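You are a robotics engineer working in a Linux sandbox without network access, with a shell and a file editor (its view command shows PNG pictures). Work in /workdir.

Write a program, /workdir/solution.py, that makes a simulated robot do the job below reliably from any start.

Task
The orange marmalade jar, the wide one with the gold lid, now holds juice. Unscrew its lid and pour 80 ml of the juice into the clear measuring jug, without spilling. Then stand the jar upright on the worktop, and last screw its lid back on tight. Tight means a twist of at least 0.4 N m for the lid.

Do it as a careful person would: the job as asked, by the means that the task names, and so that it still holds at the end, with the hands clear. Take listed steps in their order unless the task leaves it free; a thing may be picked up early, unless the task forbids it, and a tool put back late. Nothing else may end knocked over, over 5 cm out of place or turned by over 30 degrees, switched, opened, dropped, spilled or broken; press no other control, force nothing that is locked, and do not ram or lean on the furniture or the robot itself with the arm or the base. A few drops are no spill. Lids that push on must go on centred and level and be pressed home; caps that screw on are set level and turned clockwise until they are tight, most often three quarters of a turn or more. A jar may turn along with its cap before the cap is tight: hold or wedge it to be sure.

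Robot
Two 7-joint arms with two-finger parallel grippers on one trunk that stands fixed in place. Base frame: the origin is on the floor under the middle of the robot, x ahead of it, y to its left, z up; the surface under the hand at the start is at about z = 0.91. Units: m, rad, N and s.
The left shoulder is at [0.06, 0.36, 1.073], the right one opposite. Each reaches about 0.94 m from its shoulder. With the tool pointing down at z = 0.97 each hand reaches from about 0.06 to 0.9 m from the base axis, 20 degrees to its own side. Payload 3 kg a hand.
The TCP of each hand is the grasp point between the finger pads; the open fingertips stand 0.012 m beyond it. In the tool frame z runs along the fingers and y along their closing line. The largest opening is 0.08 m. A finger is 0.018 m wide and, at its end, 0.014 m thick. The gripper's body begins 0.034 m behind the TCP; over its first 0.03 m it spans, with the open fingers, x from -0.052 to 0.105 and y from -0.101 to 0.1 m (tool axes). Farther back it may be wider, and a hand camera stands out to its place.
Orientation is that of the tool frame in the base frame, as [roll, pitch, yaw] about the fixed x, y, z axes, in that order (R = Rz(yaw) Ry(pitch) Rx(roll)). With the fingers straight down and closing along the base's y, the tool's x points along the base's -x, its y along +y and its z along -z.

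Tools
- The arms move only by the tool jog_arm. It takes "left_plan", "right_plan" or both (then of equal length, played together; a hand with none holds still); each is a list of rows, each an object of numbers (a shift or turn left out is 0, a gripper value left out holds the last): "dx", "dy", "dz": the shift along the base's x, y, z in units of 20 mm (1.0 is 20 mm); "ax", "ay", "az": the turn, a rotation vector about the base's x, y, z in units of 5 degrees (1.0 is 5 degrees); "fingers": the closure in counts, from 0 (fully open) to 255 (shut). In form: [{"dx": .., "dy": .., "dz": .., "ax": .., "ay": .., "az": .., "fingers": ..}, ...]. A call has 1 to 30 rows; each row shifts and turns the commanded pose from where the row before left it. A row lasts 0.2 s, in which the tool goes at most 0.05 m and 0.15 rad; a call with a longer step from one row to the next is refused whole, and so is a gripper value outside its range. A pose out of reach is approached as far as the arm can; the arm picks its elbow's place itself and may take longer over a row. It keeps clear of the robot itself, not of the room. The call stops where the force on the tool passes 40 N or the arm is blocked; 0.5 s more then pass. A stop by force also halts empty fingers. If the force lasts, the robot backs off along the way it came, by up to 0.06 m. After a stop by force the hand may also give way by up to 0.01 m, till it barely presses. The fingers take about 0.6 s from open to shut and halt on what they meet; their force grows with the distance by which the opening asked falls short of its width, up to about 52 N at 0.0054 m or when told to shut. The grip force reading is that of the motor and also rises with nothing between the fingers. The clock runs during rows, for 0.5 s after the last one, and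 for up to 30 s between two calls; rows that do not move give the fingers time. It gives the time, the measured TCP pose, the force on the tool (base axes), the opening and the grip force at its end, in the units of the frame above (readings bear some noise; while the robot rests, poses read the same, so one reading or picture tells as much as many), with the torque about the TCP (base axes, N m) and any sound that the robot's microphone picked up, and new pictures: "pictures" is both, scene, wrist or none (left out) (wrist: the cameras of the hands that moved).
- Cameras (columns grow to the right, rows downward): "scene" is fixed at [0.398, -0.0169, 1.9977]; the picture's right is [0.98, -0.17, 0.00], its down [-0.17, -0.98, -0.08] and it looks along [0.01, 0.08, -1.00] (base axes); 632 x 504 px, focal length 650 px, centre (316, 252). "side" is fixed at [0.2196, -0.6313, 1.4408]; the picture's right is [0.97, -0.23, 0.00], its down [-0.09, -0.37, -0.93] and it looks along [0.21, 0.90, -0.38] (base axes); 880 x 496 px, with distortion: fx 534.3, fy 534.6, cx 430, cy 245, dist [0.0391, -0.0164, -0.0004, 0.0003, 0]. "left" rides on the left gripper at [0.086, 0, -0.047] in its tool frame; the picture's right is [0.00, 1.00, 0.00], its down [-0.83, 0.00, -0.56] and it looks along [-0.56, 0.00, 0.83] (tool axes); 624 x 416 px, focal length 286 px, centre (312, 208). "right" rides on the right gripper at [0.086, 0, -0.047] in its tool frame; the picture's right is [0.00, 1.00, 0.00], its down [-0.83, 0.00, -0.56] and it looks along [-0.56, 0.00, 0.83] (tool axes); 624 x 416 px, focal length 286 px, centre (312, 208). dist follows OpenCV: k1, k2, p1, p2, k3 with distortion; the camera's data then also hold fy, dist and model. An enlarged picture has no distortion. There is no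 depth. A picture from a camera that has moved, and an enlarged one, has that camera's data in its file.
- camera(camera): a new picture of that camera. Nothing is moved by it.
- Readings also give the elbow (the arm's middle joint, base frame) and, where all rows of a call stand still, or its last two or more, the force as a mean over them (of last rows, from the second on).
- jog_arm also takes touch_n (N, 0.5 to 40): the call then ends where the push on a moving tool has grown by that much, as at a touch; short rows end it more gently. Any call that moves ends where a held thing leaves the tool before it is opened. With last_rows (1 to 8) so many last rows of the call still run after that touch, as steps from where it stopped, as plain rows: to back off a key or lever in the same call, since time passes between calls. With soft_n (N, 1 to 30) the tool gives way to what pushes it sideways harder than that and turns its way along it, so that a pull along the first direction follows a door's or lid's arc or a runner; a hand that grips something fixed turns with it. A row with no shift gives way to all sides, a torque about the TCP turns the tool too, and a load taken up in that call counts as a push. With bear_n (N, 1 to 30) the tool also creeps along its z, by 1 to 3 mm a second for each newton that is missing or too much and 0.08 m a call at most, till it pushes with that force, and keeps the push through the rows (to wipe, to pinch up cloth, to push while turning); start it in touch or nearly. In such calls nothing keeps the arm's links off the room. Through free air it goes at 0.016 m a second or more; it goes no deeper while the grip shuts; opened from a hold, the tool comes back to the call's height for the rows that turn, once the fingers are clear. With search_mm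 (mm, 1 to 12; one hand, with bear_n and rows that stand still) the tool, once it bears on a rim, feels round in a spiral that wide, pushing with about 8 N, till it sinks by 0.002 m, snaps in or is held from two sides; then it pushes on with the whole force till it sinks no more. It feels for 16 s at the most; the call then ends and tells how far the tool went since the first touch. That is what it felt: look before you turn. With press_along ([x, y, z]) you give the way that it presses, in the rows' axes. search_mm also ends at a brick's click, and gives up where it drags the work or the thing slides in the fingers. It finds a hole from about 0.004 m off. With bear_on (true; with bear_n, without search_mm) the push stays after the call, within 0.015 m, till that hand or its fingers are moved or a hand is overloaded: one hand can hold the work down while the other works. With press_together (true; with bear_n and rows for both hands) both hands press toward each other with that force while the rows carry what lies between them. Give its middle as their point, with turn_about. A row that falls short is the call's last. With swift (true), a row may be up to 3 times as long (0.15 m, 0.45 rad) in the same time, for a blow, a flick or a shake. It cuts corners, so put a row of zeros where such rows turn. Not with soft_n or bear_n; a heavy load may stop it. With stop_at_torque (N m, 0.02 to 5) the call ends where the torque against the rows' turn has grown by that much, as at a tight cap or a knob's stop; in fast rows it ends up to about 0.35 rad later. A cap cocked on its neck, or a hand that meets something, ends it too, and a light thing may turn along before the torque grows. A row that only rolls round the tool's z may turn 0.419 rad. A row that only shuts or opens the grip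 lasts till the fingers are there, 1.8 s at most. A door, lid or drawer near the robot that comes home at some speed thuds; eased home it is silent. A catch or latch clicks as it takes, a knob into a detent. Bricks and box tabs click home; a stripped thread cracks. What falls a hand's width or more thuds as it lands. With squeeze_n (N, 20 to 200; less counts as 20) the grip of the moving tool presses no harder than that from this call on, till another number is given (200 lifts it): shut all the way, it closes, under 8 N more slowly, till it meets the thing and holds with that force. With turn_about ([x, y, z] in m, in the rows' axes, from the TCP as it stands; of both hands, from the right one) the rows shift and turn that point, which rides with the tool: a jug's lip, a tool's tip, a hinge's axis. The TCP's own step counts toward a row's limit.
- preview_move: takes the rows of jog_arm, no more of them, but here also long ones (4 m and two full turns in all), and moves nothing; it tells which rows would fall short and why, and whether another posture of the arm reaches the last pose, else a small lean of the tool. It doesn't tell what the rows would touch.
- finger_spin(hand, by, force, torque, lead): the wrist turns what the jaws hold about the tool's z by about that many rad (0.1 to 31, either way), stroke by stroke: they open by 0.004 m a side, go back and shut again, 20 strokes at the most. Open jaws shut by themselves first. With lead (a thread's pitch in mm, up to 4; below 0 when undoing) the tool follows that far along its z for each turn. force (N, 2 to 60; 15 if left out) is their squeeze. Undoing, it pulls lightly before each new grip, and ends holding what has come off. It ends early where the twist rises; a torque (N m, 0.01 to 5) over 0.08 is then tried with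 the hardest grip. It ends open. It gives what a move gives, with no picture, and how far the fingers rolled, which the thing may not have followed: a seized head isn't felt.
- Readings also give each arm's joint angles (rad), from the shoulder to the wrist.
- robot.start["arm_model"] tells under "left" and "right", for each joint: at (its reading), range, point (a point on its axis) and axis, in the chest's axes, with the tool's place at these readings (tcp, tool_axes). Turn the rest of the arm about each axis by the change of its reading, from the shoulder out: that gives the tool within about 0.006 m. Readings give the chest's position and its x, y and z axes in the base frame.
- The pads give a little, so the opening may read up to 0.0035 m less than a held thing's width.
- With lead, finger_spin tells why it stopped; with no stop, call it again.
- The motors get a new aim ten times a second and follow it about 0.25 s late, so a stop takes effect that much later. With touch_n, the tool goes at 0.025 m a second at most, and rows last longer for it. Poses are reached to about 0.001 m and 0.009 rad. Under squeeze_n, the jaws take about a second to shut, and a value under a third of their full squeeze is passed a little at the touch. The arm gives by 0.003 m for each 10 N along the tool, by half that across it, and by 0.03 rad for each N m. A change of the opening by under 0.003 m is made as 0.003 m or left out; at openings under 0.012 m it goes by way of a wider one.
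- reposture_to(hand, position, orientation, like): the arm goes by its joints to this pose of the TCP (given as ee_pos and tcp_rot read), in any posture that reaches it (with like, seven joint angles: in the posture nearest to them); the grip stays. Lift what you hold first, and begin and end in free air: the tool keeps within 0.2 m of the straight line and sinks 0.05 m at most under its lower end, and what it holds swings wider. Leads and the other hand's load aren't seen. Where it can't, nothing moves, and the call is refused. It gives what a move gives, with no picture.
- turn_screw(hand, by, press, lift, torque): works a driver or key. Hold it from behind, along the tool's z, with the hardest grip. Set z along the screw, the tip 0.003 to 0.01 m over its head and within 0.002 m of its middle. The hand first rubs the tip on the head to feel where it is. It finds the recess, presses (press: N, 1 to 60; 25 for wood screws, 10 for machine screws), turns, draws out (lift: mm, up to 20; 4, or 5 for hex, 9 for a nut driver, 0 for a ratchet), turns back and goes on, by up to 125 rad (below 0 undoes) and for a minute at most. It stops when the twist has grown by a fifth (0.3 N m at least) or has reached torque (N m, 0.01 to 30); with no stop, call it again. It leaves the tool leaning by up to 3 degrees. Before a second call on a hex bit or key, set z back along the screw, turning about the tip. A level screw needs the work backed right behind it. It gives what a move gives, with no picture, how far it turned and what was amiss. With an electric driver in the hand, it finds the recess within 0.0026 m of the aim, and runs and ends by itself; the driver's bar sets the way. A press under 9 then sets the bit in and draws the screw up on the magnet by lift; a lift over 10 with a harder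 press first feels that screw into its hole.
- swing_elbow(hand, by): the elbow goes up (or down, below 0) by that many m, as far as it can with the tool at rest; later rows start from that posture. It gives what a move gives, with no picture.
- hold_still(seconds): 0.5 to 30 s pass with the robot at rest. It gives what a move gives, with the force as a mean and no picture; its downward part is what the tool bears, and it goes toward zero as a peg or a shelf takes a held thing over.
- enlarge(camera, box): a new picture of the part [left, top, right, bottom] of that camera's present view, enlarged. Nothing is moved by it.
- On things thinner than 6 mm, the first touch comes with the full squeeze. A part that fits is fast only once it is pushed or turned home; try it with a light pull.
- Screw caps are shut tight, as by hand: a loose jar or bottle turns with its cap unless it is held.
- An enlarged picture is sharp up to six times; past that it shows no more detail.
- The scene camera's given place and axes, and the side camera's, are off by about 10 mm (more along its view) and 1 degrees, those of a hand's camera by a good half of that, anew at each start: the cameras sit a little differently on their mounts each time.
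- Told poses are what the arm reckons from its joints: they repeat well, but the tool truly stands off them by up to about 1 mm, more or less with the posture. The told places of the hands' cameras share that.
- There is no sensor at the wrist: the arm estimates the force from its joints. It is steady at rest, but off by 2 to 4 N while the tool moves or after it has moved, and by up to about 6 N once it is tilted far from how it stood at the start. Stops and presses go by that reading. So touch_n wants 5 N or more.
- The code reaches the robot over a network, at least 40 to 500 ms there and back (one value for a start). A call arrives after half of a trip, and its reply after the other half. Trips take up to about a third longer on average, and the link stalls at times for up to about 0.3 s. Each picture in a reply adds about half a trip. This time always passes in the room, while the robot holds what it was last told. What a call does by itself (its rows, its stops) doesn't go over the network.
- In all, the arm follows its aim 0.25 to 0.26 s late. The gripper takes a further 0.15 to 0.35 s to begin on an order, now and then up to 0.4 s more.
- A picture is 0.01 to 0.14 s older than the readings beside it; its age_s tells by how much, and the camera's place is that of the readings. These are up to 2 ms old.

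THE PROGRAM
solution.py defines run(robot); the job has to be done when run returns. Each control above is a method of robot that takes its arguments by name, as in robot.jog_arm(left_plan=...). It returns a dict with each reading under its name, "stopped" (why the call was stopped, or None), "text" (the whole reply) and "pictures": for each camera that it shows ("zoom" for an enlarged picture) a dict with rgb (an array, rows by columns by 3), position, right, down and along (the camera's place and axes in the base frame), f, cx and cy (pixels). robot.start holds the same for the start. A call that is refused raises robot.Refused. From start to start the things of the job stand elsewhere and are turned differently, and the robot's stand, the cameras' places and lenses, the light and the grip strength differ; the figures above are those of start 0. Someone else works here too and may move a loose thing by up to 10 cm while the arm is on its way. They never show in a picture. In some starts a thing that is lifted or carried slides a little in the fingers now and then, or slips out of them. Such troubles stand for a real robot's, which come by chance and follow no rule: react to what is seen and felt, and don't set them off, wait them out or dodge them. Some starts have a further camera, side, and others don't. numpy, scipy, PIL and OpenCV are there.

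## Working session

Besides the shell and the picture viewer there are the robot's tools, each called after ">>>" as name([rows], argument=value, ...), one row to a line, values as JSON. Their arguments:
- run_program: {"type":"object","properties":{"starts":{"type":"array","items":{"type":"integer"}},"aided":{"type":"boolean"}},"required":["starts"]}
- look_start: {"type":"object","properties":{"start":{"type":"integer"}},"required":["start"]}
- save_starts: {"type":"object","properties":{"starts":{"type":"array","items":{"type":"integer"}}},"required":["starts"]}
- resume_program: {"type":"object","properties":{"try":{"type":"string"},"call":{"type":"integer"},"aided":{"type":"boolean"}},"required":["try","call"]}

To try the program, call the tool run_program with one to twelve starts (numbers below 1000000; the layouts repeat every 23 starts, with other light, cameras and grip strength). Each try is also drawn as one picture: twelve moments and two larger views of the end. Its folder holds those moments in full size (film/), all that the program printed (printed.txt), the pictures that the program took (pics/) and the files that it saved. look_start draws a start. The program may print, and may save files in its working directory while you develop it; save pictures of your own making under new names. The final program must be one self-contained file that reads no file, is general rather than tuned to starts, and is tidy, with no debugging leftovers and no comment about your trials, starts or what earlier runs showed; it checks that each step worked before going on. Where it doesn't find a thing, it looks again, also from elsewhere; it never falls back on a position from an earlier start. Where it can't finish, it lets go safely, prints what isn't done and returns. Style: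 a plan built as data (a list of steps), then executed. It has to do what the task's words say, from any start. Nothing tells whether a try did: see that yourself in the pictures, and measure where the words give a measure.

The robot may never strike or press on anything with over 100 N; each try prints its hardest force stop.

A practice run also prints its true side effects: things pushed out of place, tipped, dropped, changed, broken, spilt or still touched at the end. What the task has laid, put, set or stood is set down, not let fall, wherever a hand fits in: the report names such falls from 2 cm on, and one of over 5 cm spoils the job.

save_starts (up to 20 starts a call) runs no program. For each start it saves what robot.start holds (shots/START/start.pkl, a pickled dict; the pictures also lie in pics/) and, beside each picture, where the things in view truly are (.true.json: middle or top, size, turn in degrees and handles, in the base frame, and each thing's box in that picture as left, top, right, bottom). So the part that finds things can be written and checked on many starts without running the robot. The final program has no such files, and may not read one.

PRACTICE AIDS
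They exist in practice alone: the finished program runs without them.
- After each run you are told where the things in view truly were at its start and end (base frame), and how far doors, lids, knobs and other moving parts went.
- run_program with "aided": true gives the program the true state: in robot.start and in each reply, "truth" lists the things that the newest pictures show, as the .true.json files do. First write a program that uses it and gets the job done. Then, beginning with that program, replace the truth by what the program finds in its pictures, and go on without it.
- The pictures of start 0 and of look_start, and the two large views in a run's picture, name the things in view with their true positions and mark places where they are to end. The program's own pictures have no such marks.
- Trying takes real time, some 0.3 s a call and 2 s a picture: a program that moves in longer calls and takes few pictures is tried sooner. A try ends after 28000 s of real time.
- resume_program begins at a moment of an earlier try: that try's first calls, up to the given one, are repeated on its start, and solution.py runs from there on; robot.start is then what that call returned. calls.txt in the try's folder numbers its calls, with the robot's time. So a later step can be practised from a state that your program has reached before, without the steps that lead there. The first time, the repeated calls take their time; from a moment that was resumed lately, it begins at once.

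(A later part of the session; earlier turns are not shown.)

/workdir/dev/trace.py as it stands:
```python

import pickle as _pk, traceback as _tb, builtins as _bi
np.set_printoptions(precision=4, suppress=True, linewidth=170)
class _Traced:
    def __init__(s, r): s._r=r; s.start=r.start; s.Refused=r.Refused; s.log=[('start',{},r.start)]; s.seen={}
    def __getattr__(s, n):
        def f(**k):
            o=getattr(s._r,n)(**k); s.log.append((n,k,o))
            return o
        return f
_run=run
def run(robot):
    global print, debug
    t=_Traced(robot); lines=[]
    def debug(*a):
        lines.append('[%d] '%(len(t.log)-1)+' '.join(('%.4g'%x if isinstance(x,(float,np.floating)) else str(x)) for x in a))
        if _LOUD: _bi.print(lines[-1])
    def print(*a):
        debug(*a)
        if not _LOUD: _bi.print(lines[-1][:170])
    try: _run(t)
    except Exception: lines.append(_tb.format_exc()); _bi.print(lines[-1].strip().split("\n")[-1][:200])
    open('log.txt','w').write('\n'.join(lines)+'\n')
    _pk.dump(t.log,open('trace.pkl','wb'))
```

>>> run_program(starts=[200,201,202,203,204,205,206,207,208,209,210,211])

```text
start 200: the program ran to its end; ended at 346 s after 176 calls; force stops 0; side effects: none; picture: runs/044_start200/film.png
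truly, at the start (base frame, m): orange marmalade jar middle [0.384, -0.036, 0.961], turned 2.0 degrees; measuring jug middle [0.49, 0.178, 0.982], turned 180.0 degrees; main worktop top [0.74, 0.186, 0.91], turned 90.0 degrees; blender plug middle [0.63, 0.247, 0.978], turned 0.0 degrees; lid middle [0.384, -0.036, 1.009], turned 2.0 degrees; lid middle [0.615, -0.218, 1.004], turned 110.0 degrees
truly, at the end (base frame, m): orange marmalade jar middle [0.382, -0.036, 0.961], turned 5.0 degrees; measuring jug middle [0.49, 0.178, 0.982], turned -180.0 degrees; main worktop top [0.74, 0.186, 0.91], turned 90.0 degrees; lid middle [0.382, -0.036, 1.009], turned 89.0 degrees; lid middle [0.615, -0.218, 1.004], turned 110.0 degrees; spice jar middle [0.615, -0.218, 0.96], turned 110.0 degrees; blender rotor middle [0.693, -0.046, 0.942], turned to 0.0 degrees (shut 0.0, open 360.0); blender plug middle [0.63, 0.247, 0.978], turned 0.0 degrees; front right burner knob middle [0.617, -0.515, 0.926], turned to 230.0 degrees (shut 0.0, open 245.0)
truly, parts that move: front right burner knob turns from 0 (shut) to 245 (open) degrees: 230 at the start, 230 to 230 on the way, 230 at the end; blender rotor turns from 0 (shut) to 360 (open) degrees: 0 at the start, 0 to 0 on the way, 0 at the end
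Done: 78 ml poured, and the jar is shut.

start 201: the program ran to its end; ended at 381 s after 198 calls; force stops 0; side effects: none; picture: runs/044_start201/film.png
truly, at the start (base frame, m): orange marmalade jar middle [0.494, 0.095, 0.961], turned -141.0 degrees; measuring jug middle [0.351, 0.343, 0.982], turned -67.0 degrees; main worktop top [0.69, 0.186, 0.91], turned 90.0 degrees; lid middle [0.565, -0.161, 1.004], turned 110.0 degrees; lid middle [0.494, 0.095, 1.009], turned -142.0 degrees; spice jar middle [0.565, -0.161, 0.96], turned 110.0 degrees; blender rotor middle [0.643, -0.046, 0.942], turned to 0.0 degrees (shut 0.0, open 360.0)
truly, at the end (base frame, m): orange marmalade jar middle [0.477, 0.03, 0.961], turned -142.0 degrees; measuring jug middle [0.351, 0.343, 0.982], turned -67.0 degrees; main worktop top [0.69, 0.186, 0.91], turned 90.0 degrees; lid middle [0.477, 0.03, 1.009], turned -51.0 degrees; lid middle [0.565, -0.161, 1.004], turned 110.0 degrees; spice jar middle [0.565, -0.161, 0.96], turned 110.0 degrees; blender rotor middle [0.643, -0.046, 0.942], turned to 0.0 degrees (shut 0.0, open 360.0); blender plug middle [0.58, 0.247, 0.978], turned 0.0 degrees; salt shaker middle [0.65, -0.231, 0.954], turned 90.0 degrees; front right burner knob middle [0.567, -0.515, 0.926], turned to 230.0 degrees (shut 0.0, open 245.0)
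truly, parts that move: blender rotor turns from 0 (shut) to 360 (open) degrees: 0 at the start, 0 to 0 on the way, 0 at the end; blender button slides from 0 (shut) to 3 (open) mm: -0 at the start, -0 to -0 on the way, -0 at the end; dial turns from 0 (shut) to 355 (open) degrees: 0 at the start, 0 to 0 on the way, 0 at the end; front right burner knob turns from 0 (shut) to 245 (open) degrees: 230 at the start, 230 to 230 on the way, 230 at the end; back right burner knob turns from 0 (shut) to 245 (open) degrees: 0 at the start, 0 to 0 on the way, 0 at the end
Done: 81 ml poured, and the jar is shut.

start 202: the program ran to its end; ended at 445 s after 192 calls; force stops 0; side effects: none; picture: runs/044_start202/film.png
truly, at the start (base frame, m): orange marmalade jar middle [0.329, -0.02, 0.961], turned -61.0 degrees; measuring jug middle [0.352, 0.158, 0.982], turned -23.0 degrees; main worktop top [0.74, 0.136, 0.91], turned 90.0 degrees; blender plug middle [0.63, 0.197, 0.978], turned 0.0 degrees; lid middle [0.615, -0.249, 1.004], turned 110.0 degrees; lid middle [0.329, -0.02, 1.009], turned -61.0 degrees; spice jar middle [0.615, -0.249, 0.96], turned 110.0 degrees
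truly, at the end (base frame, m): orange marmalade jar middle [0.361, -0.09, 0.961], turned -51.0 degrees; measuring jug middle [0.352, 0.158, 0.982], turned -23.0 degrees; main worktop top [0.74, 0.136, 0.91], turned 90.0 degrees; lid middle [0.361, -0.09, 1.01], turned -53.0 degrees; lid middle [0.615, -0.249, 1.004], turned 110.0 degrees; spice jar middle [0.615, -0.249, 0.96], turned 110.0 degrees; blender rotor middle [0.693, -0.096, 0.942], turned to 0.0 degrees (shut 0.0, open 360.0)
truly, parts that move: blender rotor turns from 0 (shut) to 360 (open) degrees: 0 at the start, 0 to 0 on the way, 0 at the end; front right burner knob turns from 0 (shut) to 245 (open) degrees: 230 at the start, 230 to 230 on the way, 230 at the end
Done: 81 ml poured, and the jar is shut.

start 203: the program ran to its end; ended at 413 s after 189 calls; force stops 0; side effects: none; picture: runs/044_start203/film.png
truly, at the start (base frame, m): orange marmalade jar middle [0.278, -0.133, 0.961], turned 68.0 degrees; measuring jug middle [0.393, 0.102, 0.982], turned -137.0 degrees; main worktop top [0.69, -0.014, 0.91], turned 90.0 degrees; lid middle [0.496, -0.48, 1.004], turned 110.0 degrees; spice jar middle [0.496, -0.48, 0.96], turned 110.0 degrees; blender plug middle [0.58, 0.047, 0.978], turned 0.0 degrees; blender rotor middle [0.643, -0.246, 0.942], turned to 0.0 degrees (shut 0.0, open 360.0); lid middle [0.278, -0.133, 1.009], turned 68.0 degrees; salt shaker middle [0.581, -0.55, 0.954], turned 90.0 degrees
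truly, at the end (base frame, m): orange marmalade jar middle [0.299, -0.116, 0.961], turned 66.0 degrees; measuring jug middle [0.393, 0.102, 0.982], turned -137.0 degrees; main worktop top [0.69, -0.014, 0.91], turned 90.0 degrees; lid middle [0.299, -0.116, 1.01], turned 157.0 degrees; lid middle [0.496, -0.48, 1.004], turned 110.0 degrees; spice jar middle [0.496, -0.48, 0.96], turned 110.0 degrees; blender plug middle [0.58, 0.047, 0.978], turned 0.0 degrees; salt shaker middle [0.581, -0.55, 0.954], turned 90.0 degrees
truly, parts that move: blender rotor turns from 0 (shut) to 360 (open) degrees: 0 at the start, 0 to 0 on the way, 0 at the end; dial turns from 0 (shut) to 355 (open) degrees: 0 at the start, 0 to 0 on the way, 0 at the end
Done: 79 ml poured, and the jar is shut.

start 204: the program ran to its end; ended at 363 s after 193 calls; force stops 0; side effects: none; picture: runs/044_start204/film.png
truly, at the start (base frame, m): orange marmalade jar middle [0.28, 0.031, 0.961], turned -65.0 degrees; measuring jug middle [0.403, 0.379, 0.982], turned 15.0 degrees; main worktop top [0.69, 0.186, 0.91], turned 90.0 degrees; lid middle [0.565, -0.243, 1.004], turned 110.0 degrees; lid middle [0.28, 0.031, 1.009], turned -65.0 degrees; blender rotor middle [0.643, -0.046, 0.942], turned to 0.0 degrees (shut 0.0, open 360.0); spice jar middle [0.565, -0.243, 0.96], turned 110.0 degrees; blender plug middle [0.58, 0.247, 0.978], turned 0.0 degrees
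truly, at the end (base frame, m): orange marmalade jar middle [0.299, 0.001, 0.961], turned -67.0 degrees; measuring jug middle [0.403, 0.379, 0.982], turned 15.0 degrees; main worktop top [0.69, 0.186, 0.91], turned 90.0 degrees; lid middle [0.299, 0.001, 1.009], turned 18.0 degrees; lid middle [0.565, -0.243, 1.004], turned 110.0 degrees; front right burner knob middle [0.567, -0.515, 0.926], turned to 230.0 degrees (shut 0.0, open 245.0); back right burner knob middle [0.567, -0.615, 0.926], turned to 0.0 degrees (shut 0.0, open 245.0); blender plug middle [0.58, 0.247, 0.978], turned 0.0 degrees; spice jar middle [0.565, -0.243, 0.96], turned 110.0 degrees
truly, parts that move: blender rotor turns from 0 (shut) to 360 (open) degrees: 0 at the start, 0 to 0 on the way, 0 at the end; front right burner knob turns from 0 (shut) to 245 (open) degrees: 230 at the start, 230 to 230 on the way, 230 at the end; back right burner knob turns from 0 (shut) to 245 (open) degrees: 0 at the start, 0 to 0 on the way, 0 at the end; dial turns from 0 (shut) to 355 (open) degrees: 0 at the start, 0 to 0 on the way, 0 at the end
Done: 80 ml poured, and the jar is shut.

start 205: the program ran to its end; ended at 418 s after 202 calls; force stops 0; side effects: none; picture: runs/044_start205/film.png
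truly, at the start (base frame, m): orange marmalade jar middle [0.282, -0.005, 0.961], turned 108.0 degrees; measuring jug middle [0.52, -0.053, 0.982], turned 97.0 degrees; main worktop top [0.69, 0.136, 0.91], turned 90.0 degrees; blender plug middle [0.58, 0.197, 0.978], turned 0.0 degrees; lid middle [0.633, -0.33, 1.004], turned 110.0 degrees; lid middle [0.282, -0.005, 1.009], turned 108.0 degrees
truly, at the end (base frame, m): orange marmalade jar middle [0.296, -0.004, 0.961], turned 102.0 degrees; measuring jug middle [0.52, -0.053, 0.982], turned 97.0 degrees; main worktop top [0.69, 0.136, 0.91], turned 90.0 degrees; lid middle [0.296, -0.004, 1.009], turned -172.0 degrees; lid middle [0.633, -0.33, 1.004], turned 110.0 degrees; blender plug middle [0.58, 0.197, 0.978], turned 0.0 degrees; front right burner knob middle [0.567, -0.565, 0.926], turned to 230.0 degrees (shut 0.0, open 245.0)
truly, parts that move: blender rotor turns from 0 (shut) to 360 (open) degrees: 0 at the start, 0 to 0 on the way, 0 at the end; front right burner knob turns from 0 (shut) to 245 (open) degrees: 230 at the start, 230 to 230 on the way, 230 at the end
Done: 78 ml poured, and the jar is shut.

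start 206: the program ran to its end; ended at 386 s after 207 calls; force stops 0; side effects: none; picture: runs/044_start206/film.png
truly, at the start (base frame, m): orange marmalade jar middle [0.445, -0.192, 0.961], turned -127.0 degrees; measuring jug middle [0.368, 0.044, 0.982], turned 160.0 degrees; main worktop top [0.69, 0.136, 0.91], turned 90.0 degrees; lid middle [0.518, -0.33, 1.004], turned 110.0 degrees; lid middle [0.445, -0.192, 1.009], turned -127.0 degrees; spice jar middle [0.518, -0.33, 0.96], turned 110.0 degrees; salt shaker middle [0.603, -0.4, 0.954], turned 90.0 degrees; blender plug middle [0.58, 0.197, 0.978], turned 0.0 degrees; blender rotor middle [0.643, -0.096, 0.942], turned to 0.0 degrees (shut 0.0, open 360.0)
truly, at the end (base frame, m): orange marmalade jar middle [0.359, -0.209, 0.961], turned -126.0 degrees; measuring jug middle [0.368, 0.044, 0.982], turned 160.0 degrees; main worktop top [0.69, 0.136, 0.91], turned 90.0 degrees; lid middle [0.359, -0.209, 1.009], turned -21.0 degrees; lid middle [0.518, -0.33, 1.004], turned 110.0 degrees; spice jar middle [0.518, -0.33, 0.96], turned 110.0 degrees; blender rotor middle [0.643, -0.096, 0.942], turned to 0.0 degrees (shut 0.0, open 360.0); salt shaker middle [0.603, -0.4, 0.954], turned 90.0 degrees; front right burner knob middle [0.567, -0.565, 0.926], turned to 230.0 degrees (shut 0.0, open 245.0)
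truly, parts that move: blender rotor turns from 0 (shut) to 360 (open) degrees: 0 at the start, 0 to 0 on the way, 0 at the end; front right burner knob turns from 0 (shut) to 245 (open) degrees: 230 at the start, 230 to 230 on the way, 230 at the end; back right burner knob turns from 0 (shut) to 245 (open) degrees: 0 at the start, 0 to 0 on the way, 0 at the end
Could not unscrew the lid: the right hand did not get to [ 0.392 -0.53   1.1  ] (stopped in row 22 (right hand): the held thing left the tool; the commanded pose is now the measured one).
Could not screw the lid on tight: the right hand did not get to [ 0.361 -0.21   1.1  ] (stopped in row 5 (right hand): the held thing left the tool; the commanded pose is now the measured one).
Done: 78 ml poured, and the jar is shut.

start 207: the program ran to its end; ended at 356 s after 180 calls; force stops 0; side effects: none; picture: runs/044_start207/film.png
truly, at the start (base frame, m): orange marmalade jar middle [0.412, -0.117, 0.961], turned -28.0 degrees; measuring jug middle [0.439, 0.301, 0.982], turned 135.0 degrees; main worktop top [0.74, 0.236, 0.91], turned 90.0 degrees; lid middle [0.412, -0.117, 1.009], turned -28.0 degrees; lid middle [0.615, -0.098, 1.004], turned 110.0 degrees; blender plug middle [0.63, 0.297, 0.978], turned 0.0 degrees; spice jar middle [0.615, -0.098, 0.96], turned 110.0 degrees
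truly, at the end (base frame, m): orange marmalade jar middle [0.413, -0.118, 0.961], turned -27.0 degrees; measuring jug middle [0.439, 0.301, 0.982], turned 135.0 degrees; main worktop top [0.74, 0.236, 0.91], turned 90.0 degrees; lid middle [0.413, -0.118, 1.01], turned -25.0 degrees; lid middle [0.615, -0.098, 1.004], turned 110.0 degrees; spice jar middle [0.615, -0.098, 0.96], turned 110.0 degrees; salt shaker middle [0.7, -0.168, 0.954], turned 90.0 degrees; blender rotor middle [0.693, 0.004, 0.942], turned to 0.0 degrees (shut 0.0, open 360.0); front right burner knob middle [0.617, -0.465, 0.926], turned to 230.0 degrees (shut 0.0, open 245.0); back right burner knob middle [0.617, -0.565, 0.926], turned to 0.0 degrees (shut 0.0, open 245.0)
truly, parts that move: front right burner knob turns from 0 (shut) to 245 (open) degrees: 230 at the start, 230 to 230 on the way, 230 at the end; back right burner knob turns from 0 (shut) to 245 (open) degrees: 0 at the start, 0 to 0 on the way, 0 at the end; blender rotor turns from 0 (shut) to 360 (open) degrees: 0 at the start, 0 to 0 on the way, 0 at the end
Done: 81 ml poured, and the jar is shut.

start 208: the program ran to its end; ended at 481 s after 201 calls; force stops 0; side effects: none; picture: runs/044_start208/film.png
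truly, at the start (base frame, m): orange marmalade jar middle [0.511, 0.06, 0.961], turned -52.0 degrees; measuring jug middle [0.346, 0.383, 0.982], turned -62.0 degrees; main worktop top [0.69, 0.236, 0.91], turned 90.0 degrees; lid middle [0.511, 0.06, 1.009], turned -52.0 degrees; lid middle [0.565, -0.089, 1.004], turned 110.0 degrees; blender plug middle [0.58, 0.297, 0.978], turned 0.0 degrees; spice jar middle [0.565, -0.089, 0.96], turned 110.0 degrees
truly, at the end (base frame, m): orange marmalade jar middle [0.45, 0.057, 0.961], turned -51.0 degrees; measuring jug middle [0.346, 0.383, 0.982], turned -62.0 degrees; main worktop top [0.69, 0.236, 0.91], turned 90.0 degrees; lid middle [0.45, 0.057, 1.009], turned 38.0 degrees; lid middle [0.565, -0.089, 1.004], turned 110.0 degrees; spice jar middle [0.565, -0.089, 0.96], turned 110.0 degrees; blender rotor middle [0.643, 0.004, 0.942], turned to 0.0 degrees (shut 0.0, open 360.0); blender plug middle [0.58, 0.297, 0.978], turned 0.0 degrees; salt shaker middle [0.65, -0.159, 0.954], turned 90.0 degrees; front right burner knob middle [0.567, -0.465, 0.926], turned to 230.0 degrees (shut 0.0, open 245.0); back right burner knob middle [0.567, -0.565, 0.926], turned to 0.0 degrees (shut 0.0, open 245.0)
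truly, parts that move: blender rotor turns from 0 (shut) to 360 (open) degrees: 0 at the start, 0 to 0 on the way, 0 at the end; blender button slides from 0 (shut) to 3 (open) mm: -0 at the start, -0 to -0 on the way, -0 at the end; front right burner knob turns from 0 (shut) to 245 (open) degrees: 230 at the start, 230 to 230 on the way, 230 at the end; back right burner knob turns from 0 (shut) to 245 (open) degrees: 0 at the start, 0 to 0 on the way, 0 at the end; dial turns from 0 (shut) to 355 (open) degrees: 0 at the start, 0 to 0 on the way, 0 at the end
Done: 78 ml poured, and the jar is shut.

start 209: the program ran to its end; ended at 387 s after 199 calls; force stops 0; side effects: none; picture: runs/044_start209/film.png
truly, at the start (base frame, m): orange marmalade jar middle [0.29, 0.24, 0.961], turned 48.0 degrees; measuring jug middle [0.427, 0.424, 0.982], turned 83.0 degrees; main worktop top [0.69, 0.186, 0.91], turned 90.0 degrees; lid middle [0.29, 0.24, 1.009], turned 48.0 degrees; lid middle [0.565, -0.161, 1.004], turned 110.0 degrees; blender plug middle [0.58, 0.247, 0.978], turned 0.0 degrees
truly, at the end (base frame, m): orange marmalade jar middle [0.301, 0.03, 0.961], turned 48.0 degrees; measuring jug middle [0.427, 0.424, 0.982], turned 83.0 degrees; main worktop top [0.69, 0.186, 0.91], turned 90.0 degrees; lid middle [0.301, 0.03, 1.009], turned 138.0 degrees; lid middle [0.565, -0.161, 1.004], turned 110.0 degrees; spice jar middle [0.565, -0.161, 0.96], turned 110.0 degrees; front right burner knob middle [0.567, -0.515, 0.926], turned to 230.0 degrees (shut 0.0, open 245.0); blender plug middle [0.58, 0.247, 0.978], turned 0.0 degrees
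truly, parts that move: blender rotor turns from 0 (shut) to 360 (open) degrees: 0 at the start, 0 to 0 on the way, 0 at the end; front right burner knob turns from 0 (shut) to 245 (open) degrees: 230 at the start, 230 to 230 on the way, 230 at the end; dial turns from 0 (shut) to 355 (open) degrees: 0 at the start, 0 to 0 on the way, 0 at the end
Done: 79 ml poured, and the jar is shut.

start 210: the program ran to its end; ended at 410 s after 178 calls; force stops 0; side effects: none; picture: runs/044_start210/film.png
truly, at the start (base frame, m): orange marmalade jar middle [0.469, -0.037, 0.961], turned 37.0 degrees; measuring jug middle [0.354, 0.324, 0.982], turned -29.0 degrees; main worktop top [0.69, 0.186, 0.91], turned 90.0 degrees; lid middle [0.469, -0.037, 1.009], turned 36.0 degrees; blender plug middle [0.58, 0.247, 0.978], turned 0.0 degrees; lid middle [0.565, -0.189, 1.004], turned 110.0 degrees; spice jar middle [0.565, -0.189, 0.96], turned 110.0 degrees; dial middle [0.57, 0.63, 0.958], turned to 0.0 degrees (shut 0.0, open 355.0); blender rotor middle [0.643, -0.046, 0.942], turned to 0.0 degrees (shut 0.0, open 360.0); kitchen timer middle [0.57, 0.63, 0.927], turned 30.0 degrees
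truly, at the end (base frame, m): orange marmalade jar middle [0.47, -0.038, 0.961], turned 37.0 degrees; measuring jug middle [0.354, 0.324, 0.982], turned -29.0 degrees; main worktop top [0.69, 0.186, 0.91], turned 90.0 degrees; lid middle [0.47, -0.038, 1.009], turned 126.0 degrees; lid middle [0.565, -0.189, 1.004], turned 110.0 degrees; spice jar middle [0.565, -0.189, 0.96], turned 110.0 degrees; blender rotor middle [0.643, -0.046, 0.942], turned to 0.0 degrees (shut 0.0, open 360.0); blender plug middle [0.58, 0.247, 0.978], turned 0.0 degrees; salt shaker middle [0.65, -0.259, 0.954], turned 90.0 degrees; front right burner knob middle [0.567, -0.515, 0.926], turned to 230.0 degrees (shut 0.0, open 245.0)
truly, parts that move: dial turns from 0 (shut) to 355 (open) degrees: 0 at the start, 0 to 0 on the way, 0 at the end; blender rotor turns from 0 (shut) to 360 (open) degrees: 0 at the start, 0 to 0 on the way, 0 at the end; front right burner knob turns from 0 (shut) to 245 (open) degrees: 230 at the start, 230 to 230 on the way, 230 at the end; back right burner knob turns from 0 (shut) to 245 (open) degrees: 0 at the start, 0 to 0 on the way, 0 at the end
Done: 79 ml poured, and the jar is shut.

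start 211: the program ran to its end; ended at 254 s after 142 calls; force stops 0; side effects: jam jar tipped; spilled 106 ml or g; something was spilt; picture: runs/044_start211/film.png
truly, at the start (base frame, m): orange marmalade jar middle [0.564, -0.121, 0.961], turned 23.0 degrees; measuring jug middle [0.43, 0.148, 0.982], turned -40.0 degrees; main worktop top [0.69, 0.236, 0.91], turned 90.0 degrees; lid middle [0.564, -0.121, 1.009], turned 23.0 degrees; lid middle [0.677, -0.23, 1.004], turned 110.0 degrees; blender plug middle [0.58, 0.297, 0.978], turned 0.0 degrees
truly, at the end (base frame, m): orange marmalade jar middle [0.523, -0.038, 0.946], turned -11.0 degrees; measuring jug middle [0.43, 0.148, 0.982], turned -40.0 degrees; main worktop top [0.69, 0.236, 0.91], turned 90.0 degrees; lid middle [0.452, -0.289, 0.917], turned -112.0 degrees; lid middle [0.677, -0.23, 1.004], turned 110.0 degrees; blender rotor middle [0.643, 0.004, 0.942], turned to 0.0 degrees (shut 0.0, open 360.0); spice jar middle [0.677, -0.23, 0.96], turned 110.0 degrees; front right burner knob middle [0.567, -0.465, 0.926], turned to 230.0 degrees (shut 0.0, open 245.0); back right burner knob middle [0.567, -0.565, 0.926], turned to 0.0 degrees (shut 0.0, open 245.0); salt shaker middle [0.762, -0.3, 0.954], turned 90.0 degrees
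truly, parts that move: blender rotor turns from 0 (shut) to 360 (open) degrees: 0 at the start, 0 to 0 on the way, 0 at the end; front right burner knob turns from 0 (shut) to 245 (open) degrees: 230 at the start, 230 to 230 on the way, 230 at the end; blender button slides from 0 (shut) to 3 (open) mm: -0 at the start, -0 to -0 on the way, -0 at the end; back right burner knob turns from 0 (shut) to 245 (open) degrees: 0 at the start, 0 to 0 on the way, 0 at the end
Could not pour 80 ml into the jug: the left hand did not get to [ 0.506 -0.119  1.136] (stopped in row 8 (left hand): the held thing left the tool; the commanded pose is now the measured one).
Could not pour 80 ml into the jug: the left hand did not get to [ 0.504 -0.126  1.136] (stopped in row 13 (left hand): the held thing left the tool; the commanded pose is now the measured one).
Could not pour 80 ml into the jug: the jar does not stand where it was.
Could not pour 80 ml into the jug: the jar does not stand where it was.
Could not pour 80 ml into the jug: the jar does not stand where it was.
Could not pour 80 ml into the jug: the jar does not stand where it was.
Giving up: the jar does not stand where it was. Not done: pour 80 ml into the jug; stand the jar upright; screw the lid on tight; take the hands away
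```

View /workdir/runs/044_start211/film.png

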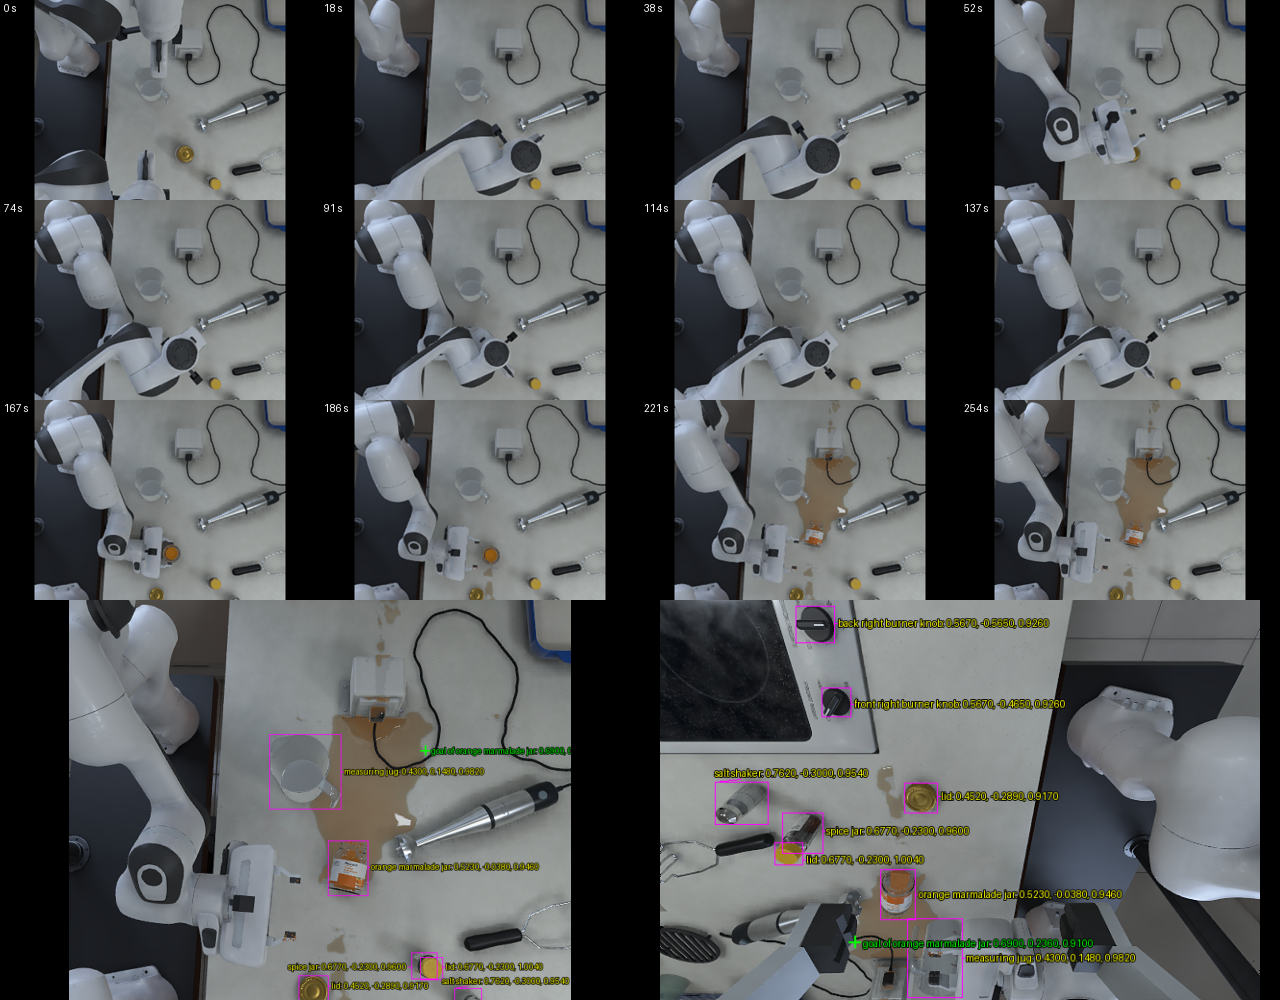

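View /workdir/runs/044_start206/film.png

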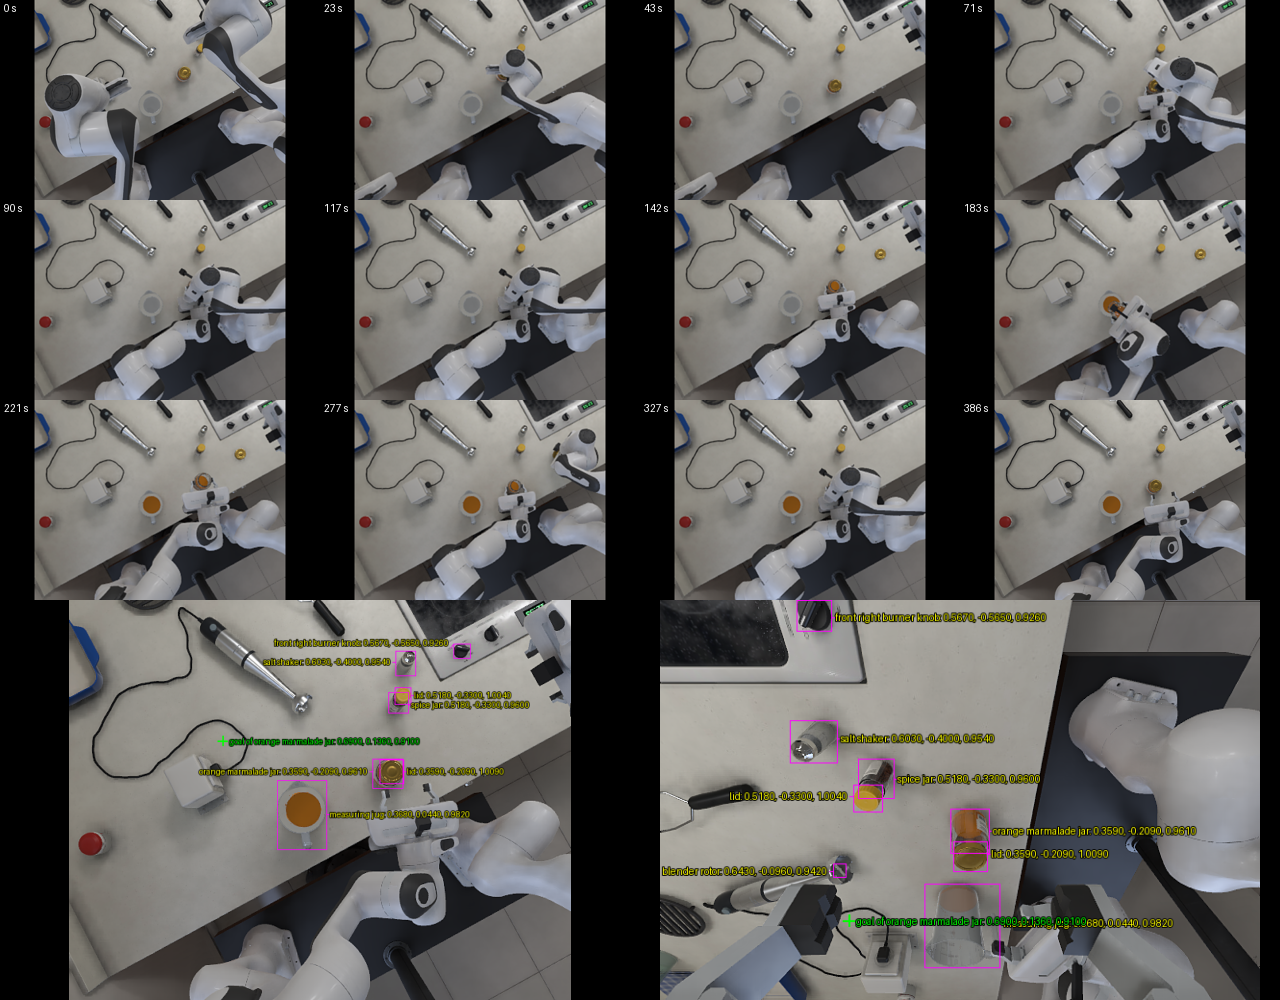

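```bash
cd /workdir; ls runs/044_start211 runs/044_start211/pics | head -60; sed -n 78,108p runs/044_start211/calls.txt | cut -c1-200; tail -3 runs/044_start200/calls.txt | cut -c1-200; cat dev/build.sh; grep -l "arm_model" dev/*.py; ls runs | grep -v "_start" | head
```

```text
runs/044_start211:
calls.txt
film
film.png
pics
printed.txt
solution.py

runs/044_start211/pics:
000_left.json
000_left.png
000_right.json
000_right.png
000_scene.json
000_scene.png
000_side.json
000_side.png
001_left.json
001_left.png
002_right.json
002_right.png
006_left.json
006_left.png
007_right.json
007_right.png
010_left.json
010_left.png
012_right.json
012_right.png
016_right.json
016_right.png
018_right.json
018_right.png
029_right.json
029_right.png
038_left.json
038_left.png
041_left.json
041_left.png
043_left.json
043_left.png
048_left.json
048_left.png
051_right.json
051_right.png
053_right.json
053_right.png
104_left.json
104_left.png
107_left.json
107_left.png
110_left.json
110_left.png
116_left.json
116_left.png
119_left.json
119_left.png
121_left.json
121_left.png
128_left.json
78 159.5 s jog_arm
79 164.0 s jog_arm
80 166.9 s jog_arm
81 167.1 s camera
82 168.8 s jog_arm
83 170.0 s hold_still
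84 170.2 s camera
85 171.8 s jog_arm
86 173.6 s jog_arm
87 173.7 s camera
88 176.4 s jog_arm
89 177.9 s jog_arm
90 180.2 s jog_arm
91 181.7 s jog_arm
92 181.9 s camera
93 186.4 s jog_arm
94 186.7 s camera
95 190.3 s jog_arm
96 190.4 s camera
97 192.1 s jog_arm
98 194.5 s jog_arm
99 196.1 s jog_arm
100 197.6 s jog_arm
101 198.7 s hold_still
102 198.9 s camera
103 200.6 s jog_arm
104 202.4 s jog_arm
105 202.6 s camera
106 206.1 s jog_arm
107 207.2 s jog_arm
108 208.3 s jog_arm
174 341.2 s jog_arm
175 342.9 s jog_arm
176 346.3 s jog_arm
#!/bin/bash
# usage: build.sh LOUD extra.py...
cd /workdir; L=$1; shift
cat src/[a-e]_*.py "$@" src/f_run.py dev/trace.py > solution.py; echo "_LOUD=$L" >> solution.py; python3 -m py_compile solution.py
dev/final_v1.py
dev/final_v2.py
dev/kin.py
dev/t2.py
```

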